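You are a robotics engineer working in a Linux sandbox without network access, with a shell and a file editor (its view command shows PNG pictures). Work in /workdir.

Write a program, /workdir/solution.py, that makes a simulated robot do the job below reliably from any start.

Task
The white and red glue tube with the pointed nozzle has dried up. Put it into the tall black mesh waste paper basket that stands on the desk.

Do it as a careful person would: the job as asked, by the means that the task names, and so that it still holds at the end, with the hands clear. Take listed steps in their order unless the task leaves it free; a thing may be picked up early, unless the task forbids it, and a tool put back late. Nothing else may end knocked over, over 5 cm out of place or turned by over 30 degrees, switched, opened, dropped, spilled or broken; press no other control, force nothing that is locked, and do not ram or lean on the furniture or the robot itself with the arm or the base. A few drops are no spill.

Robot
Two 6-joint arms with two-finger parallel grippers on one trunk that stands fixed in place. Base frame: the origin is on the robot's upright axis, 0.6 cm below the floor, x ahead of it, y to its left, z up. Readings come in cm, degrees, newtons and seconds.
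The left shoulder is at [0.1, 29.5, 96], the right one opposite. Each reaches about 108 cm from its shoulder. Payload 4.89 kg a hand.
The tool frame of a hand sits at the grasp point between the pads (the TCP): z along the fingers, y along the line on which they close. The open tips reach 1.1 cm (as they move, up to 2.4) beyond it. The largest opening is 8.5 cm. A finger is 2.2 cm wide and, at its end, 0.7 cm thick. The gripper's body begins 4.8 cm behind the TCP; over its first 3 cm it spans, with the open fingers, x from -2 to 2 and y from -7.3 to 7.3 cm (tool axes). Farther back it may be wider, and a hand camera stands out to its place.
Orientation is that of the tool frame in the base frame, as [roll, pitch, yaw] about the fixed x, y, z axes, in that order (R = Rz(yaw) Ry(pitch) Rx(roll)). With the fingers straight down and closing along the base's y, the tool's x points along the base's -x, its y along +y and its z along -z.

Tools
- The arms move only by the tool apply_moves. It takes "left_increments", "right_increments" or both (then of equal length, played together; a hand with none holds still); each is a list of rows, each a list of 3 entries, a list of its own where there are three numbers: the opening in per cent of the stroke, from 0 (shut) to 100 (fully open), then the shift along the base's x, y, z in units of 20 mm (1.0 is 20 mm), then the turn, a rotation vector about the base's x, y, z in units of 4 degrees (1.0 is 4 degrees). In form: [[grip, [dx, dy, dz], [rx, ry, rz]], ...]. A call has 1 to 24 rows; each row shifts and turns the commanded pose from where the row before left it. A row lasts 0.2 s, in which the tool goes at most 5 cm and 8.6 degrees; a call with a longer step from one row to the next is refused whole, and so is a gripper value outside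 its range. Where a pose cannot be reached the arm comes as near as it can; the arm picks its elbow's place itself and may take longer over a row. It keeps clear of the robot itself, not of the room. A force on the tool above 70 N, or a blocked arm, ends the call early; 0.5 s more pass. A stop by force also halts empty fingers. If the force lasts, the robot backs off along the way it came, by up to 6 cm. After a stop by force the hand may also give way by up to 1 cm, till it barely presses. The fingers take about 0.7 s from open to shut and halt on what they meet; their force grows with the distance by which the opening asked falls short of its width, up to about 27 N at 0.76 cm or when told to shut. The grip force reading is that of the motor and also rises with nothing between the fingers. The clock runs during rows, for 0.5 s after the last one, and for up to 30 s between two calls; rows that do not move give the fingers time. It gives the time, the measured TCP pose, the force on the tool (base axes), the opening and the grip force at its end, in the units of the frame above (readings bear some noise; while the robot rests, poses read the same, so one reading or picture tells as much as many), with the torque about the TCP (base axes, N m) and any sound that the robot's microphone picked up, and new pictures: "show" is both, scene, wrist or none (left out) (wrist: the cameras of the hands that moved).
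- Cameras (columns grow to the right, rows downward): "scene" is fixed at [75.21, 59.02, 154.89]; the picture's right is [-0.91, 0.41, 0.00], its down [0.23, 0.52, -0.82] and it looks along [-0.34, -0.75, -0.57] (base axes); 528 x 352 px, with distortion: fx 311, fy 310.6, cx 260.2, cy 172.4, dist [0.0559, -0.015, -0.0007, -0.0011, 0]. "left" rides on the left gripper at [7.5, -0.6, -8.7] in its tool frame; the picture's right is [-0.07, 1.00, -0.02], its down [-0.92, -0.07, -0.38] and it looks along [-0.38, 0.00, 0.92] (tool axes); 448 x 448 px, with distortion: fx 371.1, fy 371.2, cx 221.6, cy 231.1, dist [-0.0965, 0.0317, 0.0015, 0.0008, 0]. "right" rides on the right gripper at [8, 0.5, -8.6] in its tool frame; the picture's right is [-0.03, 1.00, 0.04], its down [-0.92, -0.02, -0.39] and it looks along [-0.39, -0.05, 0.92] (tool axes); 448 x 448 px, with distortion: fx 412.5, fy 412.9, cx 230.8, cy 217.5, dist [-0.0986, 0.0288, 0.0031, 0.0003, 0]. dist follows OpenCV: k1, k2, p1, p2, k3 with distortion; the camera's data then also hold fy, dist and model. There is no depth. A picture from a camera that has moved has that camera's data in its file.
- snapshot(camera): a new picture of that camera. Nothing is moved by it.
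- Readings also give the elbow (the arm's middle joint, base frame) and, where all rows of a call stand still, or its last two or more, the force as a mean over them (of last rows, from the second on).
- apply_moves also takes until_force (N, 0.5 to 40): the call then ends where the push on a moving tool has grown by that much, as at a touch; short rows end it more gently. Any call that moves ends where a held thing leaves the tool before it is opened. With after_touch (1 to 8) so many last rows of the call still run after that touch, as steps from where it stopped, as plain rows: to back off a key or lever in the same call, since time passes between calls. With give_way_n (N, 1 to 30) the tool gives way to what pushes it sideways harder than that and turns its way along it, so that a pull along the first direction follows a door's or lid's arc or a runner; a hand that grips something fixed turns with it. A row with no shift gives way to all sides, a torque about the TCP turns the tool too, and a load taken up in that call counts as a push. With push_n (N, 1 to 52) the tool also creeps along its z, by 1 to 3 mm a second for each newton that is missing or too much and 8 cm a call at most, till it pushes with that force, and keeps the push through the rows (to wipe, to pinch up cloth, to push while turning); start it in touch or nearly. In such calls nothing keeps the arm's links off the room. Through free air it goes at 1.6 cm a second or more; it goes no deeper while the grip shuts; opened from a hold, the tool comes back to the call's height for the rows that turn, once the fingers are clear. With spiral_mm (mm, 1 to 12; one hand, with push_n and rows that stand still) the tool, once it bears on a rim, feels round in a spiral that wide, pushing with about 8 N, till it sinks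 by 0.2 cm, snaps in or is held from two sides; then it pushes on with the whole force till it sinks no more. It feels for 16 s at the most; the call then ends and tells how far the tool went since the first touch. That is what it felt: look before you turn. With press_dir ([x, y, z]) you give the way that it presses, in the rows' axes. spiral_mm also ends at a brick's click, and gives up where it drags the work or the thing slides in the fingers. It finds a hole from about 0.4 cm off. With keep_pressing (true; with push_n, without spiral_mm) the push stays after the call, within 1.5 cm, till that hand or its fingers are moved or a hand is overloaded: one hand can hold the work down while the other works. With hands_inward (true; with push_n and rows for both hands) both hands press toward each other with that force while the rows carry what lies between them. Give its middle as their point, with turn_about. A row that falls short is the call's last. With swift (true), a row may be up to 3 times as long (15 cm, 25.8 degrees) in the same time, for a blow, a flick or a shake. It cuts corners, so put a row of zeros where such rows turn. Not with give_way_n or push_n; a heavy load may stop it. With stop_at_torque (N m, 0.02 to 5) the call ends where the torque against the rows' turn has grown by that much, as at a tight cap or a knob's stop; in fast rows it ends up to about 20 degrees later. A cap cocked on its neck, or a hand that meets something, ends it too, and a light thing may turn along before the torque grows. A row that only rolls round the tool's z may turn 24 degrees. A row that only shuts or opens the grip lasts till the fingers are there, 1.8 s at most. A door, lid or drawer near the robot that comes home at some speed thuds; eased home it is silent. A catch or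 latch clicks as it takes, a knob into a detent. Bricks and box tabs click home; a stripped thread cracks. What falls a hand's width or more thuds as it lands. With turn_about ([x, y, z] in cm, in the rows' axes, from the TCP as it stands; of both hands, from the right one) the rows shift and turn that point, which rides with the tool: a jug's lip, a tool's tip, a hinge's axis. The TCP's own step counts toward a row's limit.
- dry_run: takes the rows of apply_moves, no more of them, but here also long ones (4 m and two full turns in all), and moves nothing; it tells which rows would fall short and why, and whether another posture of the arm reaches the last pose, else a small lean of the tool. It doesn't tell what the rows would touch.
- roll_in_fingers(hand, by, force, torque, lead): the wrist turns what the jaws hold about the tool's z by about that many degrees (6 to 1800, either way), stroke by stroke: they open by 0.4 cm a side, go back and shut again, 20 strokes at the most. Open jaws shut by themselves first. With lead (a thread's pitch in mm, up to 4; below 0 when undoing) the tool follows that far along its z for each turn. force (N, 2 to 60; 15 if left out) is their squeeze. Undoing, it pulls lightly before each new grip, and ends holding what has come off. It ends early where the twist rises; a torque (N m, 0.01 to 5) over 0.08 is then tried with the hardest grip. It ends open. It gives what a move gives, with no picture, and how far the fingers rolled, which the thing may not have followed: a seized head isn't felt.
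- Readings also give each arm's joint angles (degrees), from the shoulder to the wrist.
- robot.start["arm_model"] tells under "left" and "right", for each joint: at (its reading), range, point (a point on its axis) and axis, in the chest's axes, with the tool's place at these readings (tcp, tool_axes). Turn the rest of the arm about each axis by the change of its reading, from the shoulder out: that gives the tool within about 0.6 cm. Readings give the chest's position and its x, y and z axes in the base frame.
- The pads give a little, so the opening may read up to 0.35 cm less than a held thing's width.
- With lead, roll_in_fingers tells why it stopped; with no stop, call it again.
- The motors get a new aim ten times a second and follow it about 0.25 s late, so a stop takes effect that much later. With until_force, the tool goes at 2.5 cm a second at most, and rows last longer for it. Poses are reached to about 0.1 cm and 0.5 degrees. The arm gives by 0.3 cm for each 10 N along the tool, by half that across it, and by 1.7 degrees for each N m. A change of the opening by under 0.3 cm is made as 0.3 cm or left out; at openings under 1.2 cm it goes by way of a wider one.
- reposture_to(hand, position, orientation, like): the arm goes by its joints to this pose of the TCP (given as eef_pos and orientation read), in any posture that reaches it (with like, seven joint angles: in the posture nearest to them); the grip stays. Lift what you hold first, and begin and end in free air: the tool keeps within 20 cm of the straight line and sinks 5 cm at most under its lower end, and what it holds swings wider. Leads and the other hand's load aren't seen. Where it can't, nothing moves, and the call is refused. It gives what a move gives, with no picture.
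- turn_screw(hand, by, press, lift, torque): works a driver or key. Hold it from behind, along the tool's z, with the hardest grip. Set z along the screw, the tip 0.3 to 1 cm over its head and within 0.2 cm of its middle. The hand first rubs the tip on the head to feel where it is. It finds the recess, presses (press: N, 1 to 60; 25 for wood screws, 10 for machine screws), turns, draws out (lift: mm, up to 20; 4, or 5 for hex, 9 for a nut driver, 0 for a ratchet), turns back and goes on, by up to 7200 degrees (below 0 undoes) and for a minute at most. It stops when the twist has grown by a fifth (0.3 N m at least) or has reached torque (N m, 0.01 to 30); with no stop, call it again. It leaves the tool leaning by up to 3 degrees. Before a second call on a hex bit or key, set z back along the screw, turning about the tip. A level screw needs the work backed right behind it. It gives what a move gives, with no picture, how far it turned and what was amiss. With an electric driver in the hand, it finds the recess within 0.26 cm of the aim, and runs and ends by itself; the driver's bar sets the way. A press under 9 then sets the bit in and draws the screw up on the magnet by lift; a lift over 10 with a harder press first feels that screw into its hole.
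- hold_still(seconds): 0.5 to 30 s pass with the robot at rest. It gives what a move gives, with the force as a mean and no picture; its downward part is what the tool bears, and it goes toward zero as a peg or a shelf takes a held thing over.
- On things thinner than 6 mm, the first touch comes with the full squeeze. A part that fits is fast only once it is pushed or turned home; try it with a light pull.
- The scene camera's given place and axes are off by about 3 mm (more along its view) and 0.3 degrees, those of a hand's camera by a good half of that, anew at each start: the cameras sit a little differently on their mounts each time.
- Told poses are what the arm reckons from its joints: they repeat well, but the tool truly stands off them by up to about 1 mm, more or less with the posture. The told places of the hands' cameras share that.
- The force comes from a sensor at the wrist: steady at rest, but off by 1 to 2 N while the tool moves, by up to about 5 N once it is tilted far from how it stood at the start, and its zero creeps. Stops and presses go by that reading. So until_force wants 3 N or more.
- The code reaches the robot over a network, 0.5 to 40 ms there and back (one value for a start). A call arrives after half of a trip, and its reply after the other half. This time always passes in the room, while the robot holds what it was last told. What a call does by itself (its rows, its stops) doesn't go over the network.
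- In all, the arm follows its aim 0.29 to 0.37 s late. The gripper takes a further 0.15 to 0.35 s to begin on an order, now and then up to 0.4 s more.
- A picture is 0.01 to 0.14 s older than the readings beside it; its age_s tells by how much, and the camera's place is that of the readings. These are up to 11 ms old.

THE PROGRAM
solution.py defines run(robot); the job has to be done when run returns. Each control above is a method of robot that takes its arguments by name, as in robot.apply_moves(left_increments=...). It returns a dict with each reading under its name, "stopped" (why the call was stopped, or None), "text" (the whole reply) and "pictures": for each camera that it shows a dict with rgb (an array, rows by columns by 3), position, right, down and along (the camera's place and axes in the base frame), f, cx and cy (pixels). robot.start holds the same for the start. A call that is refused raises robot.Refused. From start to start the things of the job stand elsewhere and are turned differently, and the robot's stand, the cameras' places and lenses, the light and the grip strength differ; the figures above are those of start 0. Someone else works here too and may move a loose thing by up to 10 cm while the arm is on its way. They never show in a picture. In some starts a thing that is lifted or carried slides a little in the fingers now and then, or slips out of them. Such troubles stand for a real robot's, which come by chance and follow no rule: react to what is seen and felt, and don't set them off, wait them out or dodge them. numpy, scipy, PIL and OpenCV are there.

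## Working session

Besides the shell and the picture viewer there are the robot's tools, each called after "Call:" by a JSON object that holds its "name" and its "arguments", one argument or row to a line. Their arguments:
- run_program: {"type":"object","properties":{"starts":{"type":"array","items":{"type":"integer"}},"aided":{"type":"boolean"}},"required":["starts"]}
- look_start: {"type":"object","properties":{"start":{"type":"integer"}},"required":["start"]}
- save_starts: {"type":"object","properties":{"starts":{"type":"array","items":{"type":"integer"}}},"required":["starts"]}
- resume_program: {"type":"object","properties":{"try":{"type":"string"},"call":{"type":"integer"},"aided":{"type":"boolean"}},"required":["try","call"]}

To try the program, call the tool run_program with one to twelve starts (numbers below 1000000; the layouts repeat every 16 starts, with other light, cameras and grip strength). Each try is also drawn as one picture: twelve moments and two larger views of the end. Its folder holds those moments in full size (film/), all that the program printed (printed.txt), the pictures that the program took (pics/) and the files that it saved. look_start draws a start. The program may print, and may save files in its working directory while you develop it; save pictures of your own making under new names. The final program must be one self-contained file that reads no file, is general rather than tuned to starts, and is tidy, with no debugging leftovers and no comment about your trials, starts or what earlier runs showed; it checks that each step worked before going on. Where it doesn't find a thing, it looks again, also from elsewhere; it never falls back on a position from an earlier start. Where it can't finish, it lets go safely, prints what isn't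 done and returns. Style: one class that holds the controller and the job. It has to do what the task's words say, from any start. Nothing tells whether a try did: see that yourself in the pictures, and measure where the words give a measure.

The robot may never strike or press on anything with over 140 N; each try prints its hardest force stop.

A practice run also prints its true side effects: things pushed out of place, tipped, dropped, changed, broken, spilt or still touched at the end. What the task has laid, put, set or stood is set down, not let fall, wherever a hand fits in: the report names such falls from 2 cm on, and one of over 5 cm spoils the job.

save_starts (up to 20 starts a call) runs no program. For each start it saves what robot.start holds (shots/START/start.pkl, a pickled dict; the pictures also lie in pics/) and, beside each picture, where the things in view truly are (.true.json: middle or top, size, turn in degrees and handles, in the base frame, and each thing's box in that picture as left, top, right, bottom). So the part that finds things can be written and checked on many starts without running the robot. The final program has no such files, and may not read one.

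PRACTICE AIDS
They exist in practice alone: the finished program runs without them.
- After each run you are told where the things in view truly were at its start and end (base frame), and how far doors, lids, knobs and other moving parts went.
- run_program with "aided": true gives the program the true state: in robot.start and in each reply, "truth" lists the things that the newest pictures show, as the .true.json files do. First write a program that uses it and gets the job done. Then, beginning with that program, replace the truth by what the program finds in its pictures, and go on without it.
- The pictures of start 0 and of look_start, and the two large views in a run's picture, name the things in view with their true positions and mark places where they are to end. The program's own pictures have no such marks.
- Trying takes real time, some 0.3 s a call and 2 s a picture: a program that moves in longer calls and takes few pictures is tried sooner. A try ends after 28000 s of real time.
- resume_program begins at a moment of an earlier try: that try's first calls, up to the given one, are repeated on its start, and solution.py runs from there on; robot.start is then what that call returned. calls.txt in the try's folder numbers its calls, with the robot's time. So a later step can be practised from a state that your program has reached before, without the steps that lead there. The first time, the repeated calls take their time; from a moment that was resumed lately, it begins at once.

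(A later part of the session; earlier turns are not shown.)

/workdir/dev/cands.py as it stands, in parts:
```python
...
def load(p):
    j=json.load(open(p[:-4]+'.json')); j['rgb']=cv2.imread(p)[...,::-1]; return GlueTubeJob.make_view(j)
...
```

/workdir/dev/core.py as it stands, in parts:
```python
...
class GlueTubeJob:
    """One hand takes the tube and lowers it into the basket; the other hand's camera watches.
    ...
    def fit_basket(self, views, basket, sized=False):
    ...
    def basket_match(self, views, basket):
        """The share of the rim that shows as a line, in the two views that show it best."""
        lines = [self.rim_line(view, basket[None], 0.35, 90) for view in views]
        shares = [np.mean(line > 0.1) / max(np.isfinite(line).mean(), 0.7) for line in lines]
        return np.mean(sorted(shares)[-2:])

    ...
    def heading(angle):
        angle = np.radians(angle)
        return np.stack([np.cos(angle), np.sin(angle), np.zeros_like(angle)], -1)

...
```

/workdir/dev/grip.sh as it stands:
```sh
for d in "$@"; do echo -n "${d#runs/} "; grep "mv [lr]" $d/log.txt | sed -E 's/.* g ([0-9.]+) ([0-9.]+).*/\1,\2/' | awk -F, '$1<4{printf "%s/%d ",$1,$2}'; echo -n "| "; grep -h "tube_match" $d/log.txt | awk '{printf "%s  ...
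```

Call:
{"name": "run_program", "arguments": {
  "starts": [1607,420,458,434,437,456,447,451,446,430]
}}

```text
start 1607: the program ran to its end; ended at 53 s after 32 calls; force stops 0; side effects: none; picture: runs/028_start1607/film.png
truly, at the start (base frame, cm): glue tube middle [41.5, 22.9, 77.2], turned -128.0 degrees; waste paper basket middle [49.1, -5.5, 90.2], turned 164.0 degrees
truly, at the end (base frame, cm): glue tube middle [47.5, -4.6, 77.6], turned 78.0 degrees; waste paper basket middle [49.1, -5.5, 90.2], turned 164.0 degrees; pink braided ring middle [65.8, 15.9, 76.8]
truly, parts that move: red test button slides from 0 (shut) to 2 (open) mm: -0 at the start, -0 to -0 on the way, -0 at the end; pad minus key slides from 0 (shut) to 2 (open) mm: -0 at the start, -0 to -0 on the way, -0 at the end; pad star key slides from 0 (shut) to 2 (open) mm: -0 at the start, -0 to -0 on the way, -0 at the end; pad plus key slides from 0 (shut) to 2 (open) mm: -0 at the start, -0 to -0 on the way, -0 at the end; pad 9 key slides from 0 (shut) to 2 (open) mm: -0 at the start, -0 to -0 on the way, -0 at the end; Pause key slides from 0 (shut) to 2 (open) mm: -0 at the start, -0 to -0 on the way, -0 at the end; Scr key slides from 0 (shut) to 2 (open) mm: -0 at the start, -0 to -0 on the way, -0 at the end; pad slash key slides from 0 (shut) to 2 (open) mm: -0 at the start, -0 to -0 on the way, -0 at the end
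tube [ 42.54  23.07 322.5    1.01]
release ([46.56 -3.54 86.5 ] R[-178.    5.  -16.]) gap 5.9
tube [ 47.62  -4.48 169.     1.11]
Done: the glue tube lies in the waste paper basket.

start 420: the program ran to its end; ended at 48 s after 30 calls; force stops 0; side effects: none; picture: runs/028_start420/film.png
truly, at the start (base frame, cm): glue tube middle [51.8, 24.2, 76.1], turned 34.0 degrees; waste paper basket middle [56.5, -10.6, 90.7], turned 177.0 degrees
truly, at the end (base frame, cm): glue tube middle [57.3, -10.4, 76.5], turned 48.0 degrees; waste paper basket middle [56.5, -10.6, 90.7], turned 177.0 degrees; pink braided ring middle [71.5, 10.9, 75.6]; red test button middle [77.4, 30.9, 77.2], slid to -0.0 (shut 0.0, open 0.2)
truly, parts that move: red test button slides from 0 (shut) to 2 (open) mm: -0 at the start, -0 to -0 on the way, -0 at the end; boom lamp switch turns from -12 (shut) to 12 (open) degrees: -12 at the start, -12 to -12 on the way, -12 at the end; Pause key slides from 0 (shut) to 2 (open) mm: -0 at the start, -0 to -0 on the way, -0 at the end; Scr key slides from 0 (shut) to 2 (open) mm: -0 at the start, -0 to -0 on the way, -0 at the end; pad minus key slides from 0 (shut) to 2 (open) mm: -0 at the start, -0 to -0 on the way, -0 at the end; pad star key slides from 0 (shut) to 2 (open) mm: -0 at the start, -0 to -0 on the way, -0 at the end; pad slash key slides from 0 (shut) to 2 (open) mm: -0 at the start, -0 to -0 on the way, -0 at the end; Num key slides from 0 (shut) to 2 (open) mm: -0 at the start, -0 to -0 on the way, -0 at the end
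tube [ 51.45  24.55 124.2    1.01]
release ([ 55.84 -10.09  87.5 ] R[180. -20. 144.]) gap 6.9
tube [ 56.34 -10.   138.4    1.04]
Done: the glue tube lies in the waste paper basket.

start 458: the program ran to its end; ended at 49 s after 29 calls; force stops 0; side effects: none; picture: runs/028_start458/film.png
truly, at the start (base frame, cm): glue tube middle [44.1, 11.2, 76.6], turned -14.0 degrees; waste paper basket middle [54.2, -14.7, 90.1], turned -99.0 degrees
truly, at the end (base frame, cm): glue tube middle [52.5, -11.8, 77.0], turned -147.0 degrees; waste paper basket middle [54.2, -14.7, 90.1], turned -99.0 degrees; pink braided ring middle [72.4, 12.1, 76.1]
truly, parts that move: red test button slides from 0 (shut) to 2 (open) mm: -0 at the start, -0 to -0 on the way, -0 at the end; pad minus key slides from 0 (shut) to 2 (open) mm: -0 at the start, -0 to -0 on the way, -0 at the end; pad star key slides from 0 (shut) to 2 (open) mm: -0 at the start, -0 to -0 on the way, -0 at the end; pad slash key slides from 0 (shut) to 2 (open) mm: -0 at the start, -0 to -0 on the way, -0 at the end; Pause key slides from 0 (shut) to 2 (open) mm: -0 at the start, -0 to -0 on the way, -0 at the end; Scr key slides from 0 (shut) to 2 (open) mm: -0 at the start, -0 to -0 on the way, -0 at the end; Prt key slides from 0 (shut) to 2 (open) mm: -0 at the start, -0 to -0 on the way, -0 at the end; Num key slides from 0 (shut) to 2 (open) mm: -0 at the start, -0 to -0 on the way, -0 at the end
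tube [44.34 11.18 75.6   1.07]
release ([ 50.93 -11.83  85.55] R[171.  23. -61.]) gap 3.8
tube [ 52.24 -11.44 123.4    1.08]
Done: the glue tube lies in the waste paper basket.

start 434: the program ran to its end; ended at 47 s after 29 calls; force stops 0; side effects: none; picture: runs/028_start434/film.png
truly, at the start (base frame, cm): glue tube middle [45.2, 16.6, 75.9], turned 9.0 degrees; waste paper basket middle [47.0, -10.1, 89.4], turned 109.0 degrees
truly, at the end (base frame, cm): glue tube middle [45.3, -9.3, 76.3], turned 55.0 degrees; waste paper basket middle [47.0, -10.1, 89.4], turned 109.0 degrees; pink braided ring middle [65.8, 13.1, 75.4]
truly, parts that move: red test button slides from 0 (shut) to 2 (open) mm: -0 at the start, -0 to -0 on the way, -0 at the end; pad minus key slides from 0 (shut) to 2 (open) mm: -0 at the start, -0 to -0 on the way, -0 at the end; pad star key slides from 0 (shut) to 2 (open) mm: -0 at the start, -0 to -0 on the way, -0 at the end; pad plus key slides from 0 (shut) to 2 (open) mm: -0 at the start, -0 to -0 on the way, -0 at the end; pad 9 key slides from 0 (shut) to 2 (open) mm: -0 at the start, -0 to -0 on the way, -0 at the end; pad slash key slides from 0 (shut) to 2 (open) mm: -0 at the start, -0 to -0 on the way, -0 at the end; pad 8 key slides from 0 (shut) to 2 (open) mm: -0 at the start, -0 to -0 on the way, -0 at the end; pad 6 key slides from 0 (shut) to 2 (open) mm: -0 at the start, -0 to -0 on the way, -0 at the end
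tube [44.89 16.49 99.7   0.93]
release ([45.36 -8.82 85.35] R[180. -20. 140.]) gap 4.5
tube [ 45.02  -9.37 144.7    0.92]
Done: the glue tube lies in the waste paper basket.

start 437: the program ran to its end; ended at 50 s after 30 calls; force stops 0; side effects: none; picture: runs/028_start437/film.png
truly, at the start (base frame, cm): glue tube middle [39.6, 13.4, 77.6], turned 19.0 degrees; waste paper basket middle [52.1, -16.5, 90.9], turned -77.0 degrees
truly, at the end (base frame, cm): glue tube middle [49.8, -14.0, 78.0], turned 47.0 degrees; waste paper basket middle [52.1, -16.4, 90.9], turned -77.0 degrees; pink braided ring middle [67.5, 2.9, 77.2]
truly, parts that move: red test button slides from 0 (shut) to 2 (open) mm: -0 at the start, -0 to -0 on the way, -0 at the end; Pause key slides from 0 (shut) to 2 (open) mm: -0 at the start, -0 to -0 on the way, -0 at the end; pad minus key slides from 0 (shut) to 2 (open) mm: -0 at the start, -0 to -0 on the way, -0 at the end; pad star key slides from 0 (shut) to 2 (open) mm: -0 at the start, -0 to -0 on the way, -0 at the end; pad slash key slides from 0 (shut) to 2 (open) mm: -0 at the start, -0 to -0 on the way, -0 at the end; Scr key slides from 0 (shut) to 2 (open) mm: -0 at the start, -0 to -0 on the way, -0 at the end; Num key slides from 0 (shut) to 2 (open) mm: -0 at the start, -0 to -0 on the way, -0 at the end; Prt key slides from 0 (shut) to 2 (open) mm: -0 at the start, -0 to -0 on the way, -0 at the end
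tube [ 39.14  13.51 109.     0.96]
release ([ 49.18 -14.01  87.  ] R[180. -25. 139.]) gap 4.6
tube [ 49.55 -13.75 137.2    0.98]
Done: the glue tube lies in the waste paper basket.

start 456: the program ran to its end; ended at 52 s after 29 calls; force stops 0; side effects: none; picture: runs/028_start456/film.png
truly, at the start (base frame, cm): glue tube middle [53.0, 15.9, 77.4], turned -123.0 degrees; waste paper basket middle [54.4, -11.0, 91.8], turned 8.0 degrees
truly, at the end (base frame, cm): glue tube middle [53.4, -9.1, 77.8], turned 18.0 degrees; waste paper basket middle [54.4, -11.0, 91.8], turned 8.0 degrees; pink braided ring middle [63.8, 14.8, 77.0]; red test button middle [68.1, 35.3, 78.6], slid to -0.0 (shut 0.0, open 0.2); white charging lead middle [76.6, 9.7, 77.4]
truly, parts that move: red test button slides from 0 (shut) to 2 (open) mm: -0 at the start, -0 to -0 on the way, -0 at the end; pad minus key slides from 0 (shut) to 2 (open) mm: -0 at the start, -0 to -0 on the way, -0 at the end; pad star key slides from 0 (shut) to 2 (open) mm: -0 at the start, -0 to -0 on the way, -0 at the end; pad plus key slides from 0 (shut) to 2 (open) mm: -0 at the start, -0 to -0 on the way, -0 at the end; pad 9 key slides from 0 (shut) to 2 (open) mm: -0 at the start, -0 to -0 on the way, -0 at the end; pad slash key slides from 0 (shut) to 2 (open) mm: -0 at the start, -0 to -0 on the way, -0 at the end; pad 6 key slides from 0 (shut) to 2 (open) mm: -0 at the start, -0 to -0 on the way, -0 at the end; pad 8 key slides from 0 (shut) to 2 (open) mm: -0 at the start, -0 to -0 on the way, -0 at the end
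tube [ 52.94  15.75 327.3    0.97]
release ([51.2  -8.67 88.3 ] R[175.  14. -58.]) gap 6.5
tube [ 53.42  -8.94 107.6    0.96]
Done: the glue tube lies in the waste paper basket.

start 447: the program ran to its end; ended at 50 s after 28 calls; force stops 0; side effects: none; picture: runs/028_start447/film.png
truly, at the start (base frame, cm): glue tube middle [49.6, 0.2, 76.1], turned -95.0 degrees; waste paper basket middle [54.1, -24.8, 90.5], turned 176.0 degrees
truly, at the end (base frame, cm): glue tube middle [52.3, -24.0, 76.5], turned 26.0 degrees; waste paper basket middle [54.1, -24.8, 90.5], turned 176.0 degrees; pink braided ring middle [68.9, -2.8, 75.7]
truly, parts that move: red test button slides from 0 (shut) to 2 (open) mm: -0 at the start, -0 to -0 on the way, -0 at the end; pad minus key slides from 0 (shut) to 2 (open) mm: -0 at the start, -0 to -0 on the way, -0 at the end; pad star key slides from 0 (shut) to 2 (open) mm: -0 at the start, -0 to -0 on the way, -0 at the end; pad slash key slides from 0 (shut) to 2 (open) mm: -0 at the start, -0 to -0 on the way, -0 at the end; pad plus key slides from 0 (shut) to 2 (open) mm: -0 at the start, -0 to -0 on the way, -0 at the end; pad 9 key slides from 0 (shut) to 2 (open) mm: -0 at the start, -0 to -0 on the way, -0 at the end; Num key slides from 0 (shut) to 2 (open) mm: -0 at the start, -0 to -0 on the way, -0 at the end; pad 8 key slides from 0 (shut) to 2 (open) mm: -0 at the start, -0 to -0 on the way, -0 at the end
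tube [ 48.81   0.29 354.7    1.06]
release ([ 51.96 -22.45  88.  ] R[178.   5. -65.]) gap 8.2
tube [ 52.31 -23.89 116.     1.01]
Done: the glue tube lies in the waste paper basket.

start 451: the program ran to its end; ended at 49 s after 29 calls; force stops 0; side effects: none; picture: runs/028_start451/film.png
truly, at the start (base frame, cm): glue tube middle [58.2, 16.3, 77.2], turned 145.0 degrees; waste paper basket middle [51.8, -19.7, 91.5], turned -27.0 degrees
truly, at the end (base frame, cm): glue tube middle [50.1, -17.7, 77.6], turned 40.0 degrees; waste paper basket middle [51.8, -19.7, 91.5], turned -27.0 degrees; pink braided ring middle [73.3, 4.8, 76.7]
truly, parts that move: red test button slides from 0 (shut) to 2 (open) mm: -0 at the start, -0 to -0 on the way, -0 at the end; pad minus key slides from 0 (shut) to 2 (open) mm: -0 at the start, -0 to -0 on the way, -0 at the end; pad star key slides from 0 (shut) to 2 (open) mm: -0 at the start, -0 to -0 on the way, -0 at the end; pad plus key slides from 0 (shut) to 2 (open) mm: -0 at the start, -0 to -0 on the way, -0 at the end; pad 9 key slides from 0 (shut) to 2 (open) mm: -0 at the start, -0 to -0 on the way, -0 at the end; pad slash key slides from 0 (shut) to 2 (open) mm: -0 at the start, -0 to -0 on the way, -0 at the end; pad 6 key slides from 0 (shut) to 2 (open) mm: -0 at the start, -0 to -0 on the way, -0 at the end; pad 8 key slides from 0 (shut) to 2 (open) mm: -0 at the start, -0 to -0 on the way, -0 at the end
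tube [ 57.81  15.88 235.1    0.97]
release ([ 49.62 -17.69  88.15] R[180. -25. 137.]) gap 5.8
tube [ 49.83 -17.74 130.1    0.96]
Done: the glue tube lies in the waste paper basket.

start 446: the program ran to its end; ended at 51 s after 30 calls; force stops 0; side effects: none; picture: runs/028_start446/film.png
truly, at the start (base frame, cm): glue tube middle [41.7, 28.2, 76.8], turned 97.0 degrees; waste paper basket middle [51.0, -23.9, 90.6], turned -178.0 degrees
truly, at the end (base frame, cm): glue tube middle [48.2, -23.5, 77.2], turned -141.0 degrees; waste paper basket middle [51.0, -23.9, 90.6], turned -178.0 degrees; pink braided ring middle [64.7, -1.8, 76.3]
truly, parts that move: red test button slides from 0 (shut) to 2 (open) mm: -0 at the start, -0 to -0 on the way, -0 at the end; Pause key slides from 0 (shut) to 2 (open) mm: -0 at the start, -0 to -0 on the way, -0 at the end; Scr key slides from 0 (shut) to 2 (open) mm: -0 at the start, -0 to -0 on the way, -0 at the end; pad star key slides from 0 (shut) to 2 (open) mm: -0 at the start, -0 to -0 on the way, -0 at the end; pad slash key slides from 0 (shut) to 2 (open) mm: -0 at the start, -0 to -0 on the way, -0 at the end; pad minus key slides from 0 (shut) to 2 (open) mm: -0 at the start, -0 to -0 on the way, -0 at the end; Prt key slides from 0 (shut) to 2 (open) mm: -0 at the start, -0 to -0 on the way, -0 at the end; Num key slides from 0 (shut) to 2 (open) mm: -0 at the start, -0 to -0 on the way, -0 at the end
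tube [ 41.4   27.92 187.2    1.04]
release ([ 48.77 -21.75  86.7 ] R[180. -25. 134.]) gap 4.4
tube [ 47.85 -23.53 128.6    1.05]
Done: the glue tube lies in the waste paper basket.

start 430: the program ran to its end; ended at 49 s after 29 calls; force stops 0; side effects: none; picture: runs/028_start430/film.png
truly, at the start (base frame, cm): glue tube middle [41.9, 25.6, 76.8], turned 95.0 degrees; waste paper basket middle [51.6, -23.8, 90.6], turned -178.0 degrees
truly, at the end (base frame, cm): glue tube middle [52.1, -19.6, 77.2], turned -136.0 degrees; waste paper basket middle [51.6, -23.8, 90.6], turned -178.0 degrees; pink braided ring middle [64.7, -1.8, 76.3]; red test button middle [72.1, 17.8, 77.9], slid to -0.0 (shut 0.0, open 0.2)
truly, parts that move: red test button slides from 0 (shut) to 2 (open) mm: -0 at the start, -0 to -0 on the way, -0 at the end; Pause key slides from 0 (shut) to 2 (open) mm: -0 at the start, -0 to -0 on the way, -0 at the end; Scr key slides from 0 (shut) to 2 (open) mm: -0 at the start, -0 to -0 on the way, -0 at the end; pad star key slides from 0 (shut) to 2 (open) mm: -0 at the start, -0 to -0 on the way, -0 at the end; pad slash key slides from 0 (shut) to 2 (open) mm: -0 at the start, -0 to -0 on the way, -0 at the end; pad minus key slides from 0 (shut) to 2 (open) mm: -0 at the start, -0 to -0 on the way, -0 at the end; Prt key slides from 0 (shut) to 2 (open) mm: -0 at the start, -0 to -0 on the way, -0 at the end; Num key slides from 0 (shut) to 2 (open) mm: -0 at the start, -0 to -0 on the way, -0 at the end
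tube [ 41.76  25.5  185.6    1.04]
release ([ 49.64 -21.36  86.9 ] R[180. -25. 135.]) gap 4.4
tube [ 51.99 -19.51 134.     1.04]
Done: the glue tube lies in the waste paper basket.
```

```bash
cd /workdir && sh dev/grip.sh runs/028_* | cut -c1-150;  for r in runs/028_*; do echo "$(grep basket_match $r/log.txt | awk '{print $2}' | tr '\n' ' ') $r"; done
```

```text
028_start1607 2.28/13 2.21/30 2.21/30 2.21/30 2.21/30 2.21/29 2.21/30 | 1.00 1.00 | 0.27 0.97 0.00 0.86 | thud 0
028_start420 2.27/9 2.21/20 2.21/19 2.21/20 2.21/20 2.21/19 2.21/19 | 1.00 1.00 | 0.99 0.39 0.97 | thud 0
028_start430 2.32/14 2.19/35 2.19/36 2.19/35 2.19/36 2.19/35 2.19/35 | 1.00 0.99 | 0.97 0.96 | thud 0
028_start434 2.05/17 1.84/36 1.84/36 1.84/36 1.84/36 1.84/36 1.81/35 | 1.00 0.99 | 0.98 0.94 | thud 0
028_start437 2.24/5 2.11/12 2.07/19 2.07/19 2.07/18 2.04/19 2.04/18 2.04/18 | 1.00 1.00 | 0.96 0.94 | thud 0
028_start446 2.4/7 2.27/19 2.27/19 2.27/19 2.27/19 2.27/19 2.27/19 2.24/19 | 1.00 1.00 | 0.97 0.97 | thud 0
028_start447 2.28/20 2.28/20 2.28/20 2.28/20 2.28/20 2.28/20 | 1.00 1.00 | 0.96 0.94 | thud 0
028_start451 2.13/15 2.0/34 2.0/34 2.0/34 2.0/34 2.0/34 2.0/34 | 1.00 0.99 | 0.98 0.93 | thud 0
028_start456 2.19/14 2.07/34 2.07/33 2.04/33 2.04/30 2.04/30 2.04/30 | 1.00 1.00 | 0.94 0.95 | thud 0
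028_start458 2.39/6 2.25/25 2.25/26 2.25/26 2.25/25 2.25/25 2.25/26 | 1.00 0.99 | 0.97 0.79 | thud 0
0.77 0.63 0.77 0.69 0.74 0.78  runs/028_start1607
0.92 0.71 0.87 0.81 0.87 0.80  runs/028_start420
0.90 0.62 0.91 0.91 0.91 0.68  runs/028_start430
0.88 0.72 0.82 0.67 0.70 0.84  runs/028_start434
0.92 0.72 0.87 0.88 0.84 0.82  runs/028_start437
0.88 0.63 0.90 0.92 0.90 0.76  runs/028_start446
0.77 0.78 0.78 0.62 0.59 0.74  runs/028_start447
0.80 0.79 0.77 0.71 0.73 0.80  runs/028_start451
0.88 0.82 0.77 0.69 0.70 0.76  runs/028_start456
0.80 0.59 0.81 0.79 0.70 0.80  runs/028_start458
```

```bash
cd /workdir && cat > dev/tm.py <<'E'
from cands import *
np.set_printoptions(precision=2,suppress=True,linewidth=200)
def work(r):
    L=open(r+'/log.txt').read(); m=re.search(r'measure_basket.*\(\[(.*?)\] ([\d.]+)\)',L); rng=np.random.default_rng(1)
    j=GlueTubeJob(SimpleNamespace(start=d0)); B=np.array([float(x) for x in m.group(1).split()]); j.desk=float(m.group(2)); out=[]
    for p in sorted(glob.glob(r+'/pics/*right.png'))[-4:]:
        v=[load(p)]; b=j.fit_basket(v,B,sized=True); row=[j.basket_match(v,b),np.linalg.norm(b-B)]; F=[0]
        for _ in range(6):
            f=j.fit_basket(v,B+np.r_[j.heading(rng.uniform(0,360))*rng.uniform(2,10),0],sized=True)
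            if np.linalg.norm(f-b)>1: F.append(j.basket_match(v,f))
        out.append(row+[max(F)])
    return out
if __name__=='__main__':
    with Pool(2) as P: E=np.array(sum(P.map(work,[r for r in sorted(glob.glob('runs/*')) if int(r[5:8]) in (19,20,21,26,28)]),[]))
    print(len(E)); print(np.percentile(E,[0,1,5,50,95,99,100],axis=0).T)
E
python dev/tm.py
```

```text
204
[[0.59 0.61 0.67 0.78 0.9  0.93 0.94]
 [0.   0.   0.   0.1  0.36 0.47 0.62]
 [0.16 0.19 0.21 0.3  0.41 0.46 0.54]]
```

```bash
cd /workdir && cp dev/core.py solution.py && cp dev/core.py dev/core_v3.py && python -c "import solution" && md5sum solution.py
```

```text
ac3a0d7512b133981735236ed889a3de  solution.py
```

Call:
{"name": "run_program", "arguments": {
  "starts": [3212,3213,3214,3215,3200,3201,3202,3203,3204,3205,3206,3207]
}}

```text
start 3212: the program ran to its end; ended at 51 s after 29 calls; force stops 0; side effects: none; picture: runs/029_start3212/film.png
truly, at the start (base frame, cm): glue tube middle [53.2, 10.7, 76.5], turned -35.0 degrees; waste paper basket middle [52.1, -22.3, 91.0], turned -177.0 degrees
truly, at the end (base frame, cm): glue tube middle [50.4, -20.0, 76.9], turned 14.0 degrees; waste paper basket middle [52.1, -22.3, 91.0], turned -177.0 degrees; pink braided ring middle [66.1, 1.8, 76.1]
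truly, parts that move: red test button slides from 0 (shut) to 2 (open) mm: -0 at the start, -0 to -0 on the way, -0 at the end; pad minus key slides from 0 (shut) to 2 (open) mm: -0 at the start, -0 to -0 on the way, -0 at the end; pad star key slides from 0 (shut) to 2 (open) mm: -0 at the start, -0 to -0 on the way, -0 at the end; pad plus key slides from 0 (shut) to 2 (open) mm: -0 at the start, -0 to -0 on the way, -0 at the end; pad 9 key slides from 0 (shut) to 2 (open) mm: -0 at the start, -0 to -0 on the way, -0 at the end; pad slash key slides from 0 (shut) to 2 (open) mm: -0 at the start, -0 to -0 on the way, -0 at the end; pad 6 key slides from 0 (shut) to 2 (open) mm: -0 at the start, -0 to -0 on the way, -0 at the end; pad 8 key slides from 0 (shut) to 2 (open) mm: -0 at the start, -0 to -0 on the way, -0 at the end
Done: the glue tube lies in the waste paper basket.

start 3213: the program ran to its end; ended at 47 s after 29 calls; force stops 0; side effects: none; picture: runs/029_start3213/film.png
truly, at the start (base frame, cm): glue tube middle [41.5, 26.6, 76.1], turned 177.0 degrees; waste paper basket middle [49.2, -12.8, 89.2], turned -94.0 degrees
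truly, at the end (base frame, cm): glue tube middle [49.9, -12.4, 76.5], turned 43.0 degrees; waste paper basket middle [49.2, -12.8, 89.2], turned -94.0 degrees; pink braided ring middle [66.1, 8.0, 75.7]
truly, parts that move: red test button slides from 0 (shut) to 2 (open) mm: -0 at the start, -0 to -0 on the way, -0 at the end; Pause key slides from 0 (shut) to 2 (open) mm: -0 at the start, -0 to -0 on the way, -0 at the end; pad minus key slides from 0 (shut) to 2 (open) mm: -0 at the start, -0 to -0 on the way, -0 at the end; pad star key slides from 0 (shut) to 2 (open) mm: -0 at the start, -0 to -0 on the way, -0 at the end; Scr key slides from 0 (shut) to 2 (open) mm: -0 at the start, -0 to -0 on the way, -0 at the end; pad slash key slides from 0 (shut) to 2 (open) mm: -0 at the start, -0 to -0 on the way, -0 at the end; Num key slides from 0 (shut) to 2 (open) mm: -0 at the start, -0 to -0 on the way, -0 at the end; Prt key slides from 0 (shut) to 2 (open) mm: -0 at the start, -0 to -0 on the way, -0 at the end
Done: the glue tube lies in the waste paper basket.

start 3214: the program ran to its end; ended at 49 s after 32 calls; force stops 0; side effects: none; picture: runs/029_start3214/film.png
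truly, at the start (base frame, cm): glue tube middle [41.7, 28.2, 76.8], turned 97.0 degrees; waste paper basket middle [51.4, -23.9, 90.6], turned -178.0 degrees
truly, at the end (base frame, cm): glue tube middle [52.0, -20.4, 77.2], turned -140.0 degrees; waste paper basket middle [51.4, -23.9, 90.6], turned -178.0 degrees; pink braided ring middle [64.7, -1.8, 76.3]
truly, parts that move: red test button slides from 0 (shut) to 2 (open) mm: -0 at the start, -0 to -0 on the way, -0 at the end; Pause key slides from 0 (shut) to 2 (open) mm: -0 at the start, -0 to -0 on the way, -0 at the end; Scr key slides from 0 (shut) to 2 (open) mm: -0 at the start, -0 to -0 on the way, -0 at the end; pad star key slides from 0 (shut) to 2 (open) mm: -0 at the start, -0 to -0 on the way, -0 at the end; pad slash key slides from 0 (shut) to 2 (open) mm: -0 at the start, -0 to -0 on the way, -0 at the end; pad minus key slides from 0 (shut) to 2 (open) mm: -0 at the start, -0 to -0 on the way, -0 at the end; Prt key slides from 0 (shut) to 2 (open) mm: -0 at the start, -0 to -0 on the way, -0 at the end; Num key slides from 0 (shut) to 2 (open) mm: -0 at the start, -0 to -0 on the way, -0 at the end
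Done: the glue tube lies in the waste paper basket.

start 3215: the program ran to its end; ended at 50 s after 29 calls; force stops 0; side effects: none; picture: runs/029_start3215/film.png
truly, at the start (base frame, cm): glue tube middle [49.7, 0.3, 76.1], turned -95.0 degrees; waste paper basket middle [54.1, -24.8, 90.5], turned 176.0 degrees
truly, at the end (base frame, cm): glue tube middle [53.7, -23.7, 76.5], turned 14.0 degrees; waste paper basket middle [54.1, -24.8, 90.5], turned 176.0 degrees; pink braided ring middle [68.9, -2.8, 75.7]; red test button middle [77.1, 16.4, 77.2], slid to -0.0 (shut 0.0, open 0.2)
truly, parts that move: red test button slides from 0 (shut) to 2 (open) mm: -0 at the start, -0 to -0 on the way, -0 at the end; pad minus key slides from 0 (shut) to 2 (open) mm: -0 at the start, -0 to -0 on the way, -0 at the end; pad star key slides from 0 (shut) to 2 (open) mm: -0 at the start, -0 to -0 on the way, -0 at the end; pad plus key slides from 0 (shut) to 2 (open) mm: -0 at the start, -0 to -0 on the way, -0 at the end; pad slash key slides from 0 (shut) to 2 (open) mm: -0 at the start, -0 to -0 on the way, -0 at the end; pad 9 key slides from 0 (shut) to 2 (open) mm: -0 at the start, -0 to -0 on the way, -0 at the end; Num key slides from 0 (shut) to 2 (open) mm: -0 at the start, -0 to -0 on the way, -0 at the end; Pause key slides from 0 (shut) to 2 (open) mm: -0 at the start, -0 to -0 on the way, -0 at the end
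Done: the glue tube lies in the waste paper basket.

start 3200: the program ran to its end; ended at 52 s after 30 calls; force stops 0; side effects: none; picture: runs/029_start3200/film.png
truly, at the start (base frame, cm): glue tube middle [52.7, 14.2, 77.3], turned -143.0 degrees; waste paper basket middle [49.9, -14.2, 92.0], turned -31.0 degrees
truly, at the end (base frame, cm): glue tube middle [47.1, -12.0, 77.8], turned 77.0 degrees; waste paper basket middle [49.8, -14.2, 92.0], turned -31.0 degrees
truly, parts that move: red test button slides from 0 (shut) to 2 (open) mm: -0 at the start, -0 to -0 on the way, -0 at the end; pad minus key slides from 0 (shut) to 2 (open) mm: -0 at the start, -0 to -0 on the way, -0 at the end; pad star key slides from 0 (shut) to 2 (open) mm: -0 at the start, -0 to -0 on the way, -0 at the end; pad plus key slides from 0 (shut) to 2 (open) mm: -0 at the start, -0 to -0 on the way, -0 at the end; pad 9 key slides from 0 (shut) to 2 (open) mm: -0 at the start, -0 to -0 on the way, -0 at the end; pad slash key slides from 0 (shut) to 2 (open) mm: -0 at the start, -0 to -0 on the way, -0 at the end; pad 6 key slides from 0 (shut) to 2 (open) mm: -0 at the start, -0 to -0 on the way, -0 at the end; Pause key slides from 0 (shut) to 2 (open) mm: -0 at the start, -0 to -0 on the way, -0 at the end
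Done: the glue tube lies in the waste paper basket.

start 3201: the program ran to its end; ended at 47 s after 29 calls; force stops 0; side effects: none; picture: runs/029_start3201/film.png
truly, at the start (base frame, cm): glue tube middle [50.5, 18.2, 76.3], turned 122.0 degrees; waste paper basket middle [51.3, -9.5, 89.8], turned 178.0 degrees
truly, at the end (base frame, cm): glue tube middle [50.6, -8.0, 76.7], turned 48.0 degrees; waste paper basket middle [51.3, -9.5, 89.8], turned 178.0 degrees; pink braided ring middle [71.2, 7.9, 75.9]
truly, parts that move: red test button slides from 0 (shut) to 2 (open) mm: -0 at the start, -0 to -0 on the way, -0 at the end; pad minus key slides from 0 (shut) to 2 (open) mm: -0 at the start, -0 to -0 on the way, -0 at the end; pad star key slides from 0 (shut) to 2 (open) mm: -0 at the start, -0 to -0 on the way, -0 at the end; pad plus key slides from 0 (shut) to 2 (open) mm: -0 at the start, -0 to -0 on the way, -0 at the end; pad 9 key slides from 0 (shut) to 2 (open) mm: -0 at the start, -0 to -0 on the way, -0 at the end; Pause key slides from 0 (shut) to 2 (open) mm: -0 at the start, -0 to -0 on the way, -0 at the end; pad slash key slides from 0 (shut) to 2 (open) mm: -0 at the start, -0 to -0 on the way, -0 at the end; Scr key slides from 0 (shut) to 2 (open) mm: -0 at the start, -0 to -0 on the way, -0 at the end
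Done: the glue tube lies in the waste paper basket.

start 3202: the program ran to its end; ended at 49 s after 29 calls; force stops 0; side effects: none; picture: runs/029_start3202/film.png
truly, at the start (base frame, cm): glue tube middle [45.2, 16.5, 75.9], turned 9.0 degrees; waste paper basket middle [47.0, -10.1, 89.4], turned 109.0 degrees
truly, at the end (base frame, cm): glue tube middle [46.4, -9.3, 76.3], turned 50.0 degrees; waste paper basket middle [47.0, -10.1, 89.4], turned 109.0 degrees; pink braided ring middle [65.8, 13.1, 75.4]; red test button middle [70.6, 33.4, 77.1], slid to -0.0 (shut 0.0, open 0.2)
truly, parts that move: red test button slides from 0 (shut) to 2 (open) mm: -0 at the start, -0 to -0 on the way, -0 at the end; pad minus key slides from 0 (shut) to 2 (open) mm: -0 at the start, -0 to -0 on the way, -0 at the end; pad star key slides from 0 (shut) to 2 (open) mm: -0 at the start, -0 to -0 on the way, -0 at the end; pad plus key slides from 0 (shut) to 2 (open) mm: -0 at the start, -0 to -0 on the way, -0 at the end; pad 9 key slides from 0 (shut) to 2 (open) mm: -0 at the start, -0 to -0 on the way, -0 at the end; pad slash key slides from 0 (shut) to 2 (open) mm: -0 at the start, -0 to -0 on the way, -0 at the end; pad 8 key slides from 0 (shut) to 2 (open) mm: -0 at the start, -0 to -0 on the way, -0 at the end; Num key slides from 0 (shut) to 2 (open) mm: -0 at the start, -0 to -0 on the way, -0 at the end
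Done: the glue tube lies in the waste paper basket.

start 3203: the program ran to its end; ended at 48 s after 30 calls; force stops 0; side effects: none; picture: runs/029_start3203/film.png
truly, at the start (base frame, cm): glue tube middle [58.2, 16.3, 77.2], turned 145.0 degrees; waste paper basket middle [51.8, -19.7, 91.5], turned -27.0 degrees
truly, at the end (base frame, cm): glue tube middle [50.0, -18.1, 77.6], turned 48.0 degrees; waste paper basket middle [51.8, -19.7, 91.5], turned -27.0 degrees; pink braided ring middle [73.3, 4.8, 76.7]
truly, parts that move: red test button slides from 0 (shut) to 2 (open) mm: -0 at the start, -0 to -0 on the way, -0 at the end; pad minus key slides from 0 (shut) to 2 (open) mm: -0 at the start, -0 to -0 on the way, -0 at the end; pad star key slides from 0 (shut) to 2 (open) mm: -0 at the start, -0 to -0 on the way, -0 at the end; pad plus key slides from 0 (shut) to 2 (open) mm: -0 at the start, -0 to -0 on the way, -0 at the end; pad 9 key slides from 0 (shut) to 2 (open) mm: -0 at the start, -0 to -0 on the way, -0 at the end; pad slash key slides from 0 (shut) to 2 (open) mm: -0 at the start, -0 to -0 on the way, -0 at the end; pad 6 key slides from 0 (shut) to 2 (open) mm: -0 at the start, -0 to -0 on the way, -0 at the end; pad 8 key slides from 0 (shut) to 2 (open) mm: -0 at the start, -0 to -0 on the way, -0 at the end
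Done: the glue tube lies in the waste paper basket.

start 3204: the program ran to its end; ended at 48 s after 29 calls; force stops 0; side effects: none; picture: runs/029_start3204/film.png
truly, at the start (base frame, cm): glue tube middle [51.8, 24.1, 76.1], turned 34.0 degrees; waste paper basket middle [56.5, -10.6, 90.7], turned 177.0 degrees
truly, at the end (base frame, cm): glue tube middle [56.5, -10.9, 76.5], turned 65.0 degrees; waste paper basket middle [56.5, -10.6, 90.7], turned 177.0 degrees; pink braided ring middle [71.5, 10.9, 75.6]
truly, parts that move: red test button slides from 0 (shut) to 2 (open) mm: -0 at the start, -0 to -0 on the way, -0 at the end; pad minus key slides from 0 (shut) to 2 (open) mm: -0 at the start, -0 to -0 on the way, -0 at the end; pad star key slides from 0 (shut) to 2 (open) mm: -0 at the start, -0 to -0 on the way, -0 at the end; pad plus key slides from 0 (shut) to 2 (open) mm: -0 at the start, -0 to -0 on the way, -0 at the end; pad 9 key slides from 0 (shut) to 2 (open) mm: -0 at the start, -0 to -0 on the way, -0 at the end; pad slash key slides from 0 (shut) to 2 (open) mm: -0 at the start, -0 to -0 on the way, -0 at the end; Pause key slides from 0 (shut) to 2 (open) mm: -0 at the start, -0 to -0 on the way, -0 at the end; Scr key slides from 0 (shut) to 2 (open) mm: -0 at the start, -0 to -0 on the way, -0 at the end
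Done: the glue tube lies in the waste paper basket.

start 3205: the program ran to its end; ended at 48 s after 29 calls; force stops 0; side effects: none; picture: runs/029_start3205/film.png
truly, at the start (base frame, cm): glue tube middle [39.6, 13.4, 77.6], turned 19.0 degrees; waste paper basket middle [52.1, -16.5, 90.9], turned -77.0 degrees
truly, at the end (base frame, cm): glue tube middle [52.1, -17.2, 78.0], turned 63.0 degrees; waste paper basket middle [52.1, -16.5, 90.9], turned -77.0 degrees; pink braided ring middle [67.5, 2.9, 77.2]; battery tester middle [78.1, 19.8, 78.1], turned 87.0 degrees
truly, parts that move: red test button slides from 0 (shut) to 2 (open) mm: -0 at the start, -0 to -0 on the way, -0 at the end; Pause key slides from 0 (shut) to 2 (open) mm: -0 at the start, -0 to -0 on the way, -0 at the end; pad minus key slides from 0 (shut) to 2 (open) mm: -0 at the start, -0 to -0 on the way, -0 at the end; pad star key slides from 0 (shut) to 2 (open) mm: -0 at the start, -0 to -0 on the way, -0 at the end; pad slash key slides from 0 (shut) to 2 (open) mm: -0 at the start, -0 to -0 on the way, -0 at the end; Scr key slides from 0 (shut) to 2 (open) mm: -0 at the start, -0 to -0 on the way, -0 at the end; Num key slides from 0 (shut) to 2 (open) mm: -0 at the start, -0 to -0 on the way, -0 at the end; Prt key slides from 0 (shut) to 2 (open) mm: -0 at the start, -0 to -0 on the way, -0 at the end
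Done: the glue tube lies in the waste paper basket.

start 3206: the program ran to its end; ended at 50 s after 29 calls; force stops 0; side effects: none; picture: runs/029_start3206/film.png
truly, at the start (base frame, cm): glue tube middle [54.0, 27.2, 75.7], turned 178.0 degrees; waste paper basket middle [51.9, -5.9, 89.0], turned -88.0 degrees
truly, at the end (base frame, cm): glue tube middle [50.4, -6.1, 76.1], turned 64.0 degrees; waste paper basket middle [51.9, -5.9, 89.0], turned -88.0 degrees; pink braided ring middle [68.3, 10.2, 75.3]; boom lamp plug middle [70.2, 46.3, 80.5], turned 91.0 degrees
truly, parts that move: red test button slides from 0 (shut) to 2 (open) mm: -0 at the start, -0 to -0 on the way, -0 at the end; boom lamp switch turns from -12 (shut) to 12 (open) degrees: -12 at the start, -12 to -12 on the way, -12 at the end; pad minus key slides from 0 (shut) to 2 (open) mm: -0 at the start, -0 to -0 on the way, -0 at the end; pad plus key slides from 0 (shut) to 2 (open) mm: -0 at the start, -0 to -0 on the way, -0 at the end; pad star key slides from 0 (shut) to 2 (open) mm: -0 at the start, -0 to -0 on the way, -0 at the end; board holder jaw slides from 0 (shut) to 26 (open) mm: -0 at the start, -0 to -0 on the way, -0 at the end; pad 9 key slides from 0 (shut) to 2 (open) mm: -0 at the start, -0 to -0 on the way, -0 at the end; Pause key slides from 0 (shut) to 2 (open) mm: -0 at the start, -0 to -0 on the way, -0 at the end
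Done: the glue tube lies in the waste paper basket.

start 3207: the program ran to its end; ended at 53 s after 30 calls; force stops 0; side effects: none; picture: runs/029_start3207/film.png
truly, at the start (base frame, cm): glue tube middle [41.5, 22.9, 77.2], turned -128.0 degrees; waste paper basket middle [49.1, -5.5, 90.2], turned 164.0 degrees
truly, at the end (base frame, cm): glue tube middle [47.9, -4.2, 77.6], turned 82.0 degrees; waste paper basket middle [49.1, -5.5, 90.2], turned 164.0 degrees; pink braided ring middle [65.8, 15.9, 76.8]; battery tester middle [74.7, 33.8, 77.7], turned 92.0 degrees
truly, parts that move: red test button slides from 0 (shut) to 2 (open) mm: -0 at the start, -0 to -0 on the way, -0 at the end; pad minus key slides from 0 (shut) to 2 (open) mm: -0 at the start, -0 to -0 on the way, -0 at the end; pad star key slides from 0 (shut) to 2 (open) mm: -0 at the start, -0 to -0 on the way, -0 at the end; pad plus key slides from 0 (shut) to 2 (open) mm: -0 at the start, -0 to -0 on the way, -0 at the end; pad 9 key slides from 0 (shut) to 2 (open) mm: -0 at the start, -0 to -0 on the way, -0 at the end; pad slash key slides from 0 (shut) to 2 (open) mm: -0 at the start, -0 to -0 on the way, -0 at the end; Pause key slides from 0 (shut) to 2 (open) mm: -0 at the start, -0 to -0 on the way, -0 at the end; Scr key slides from 0 (shut) to 2 (open) mm: -0 at the start, -0 to -0 on the way, -0 at the end
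Done: the glue tube lies in the waste paper basket.
```

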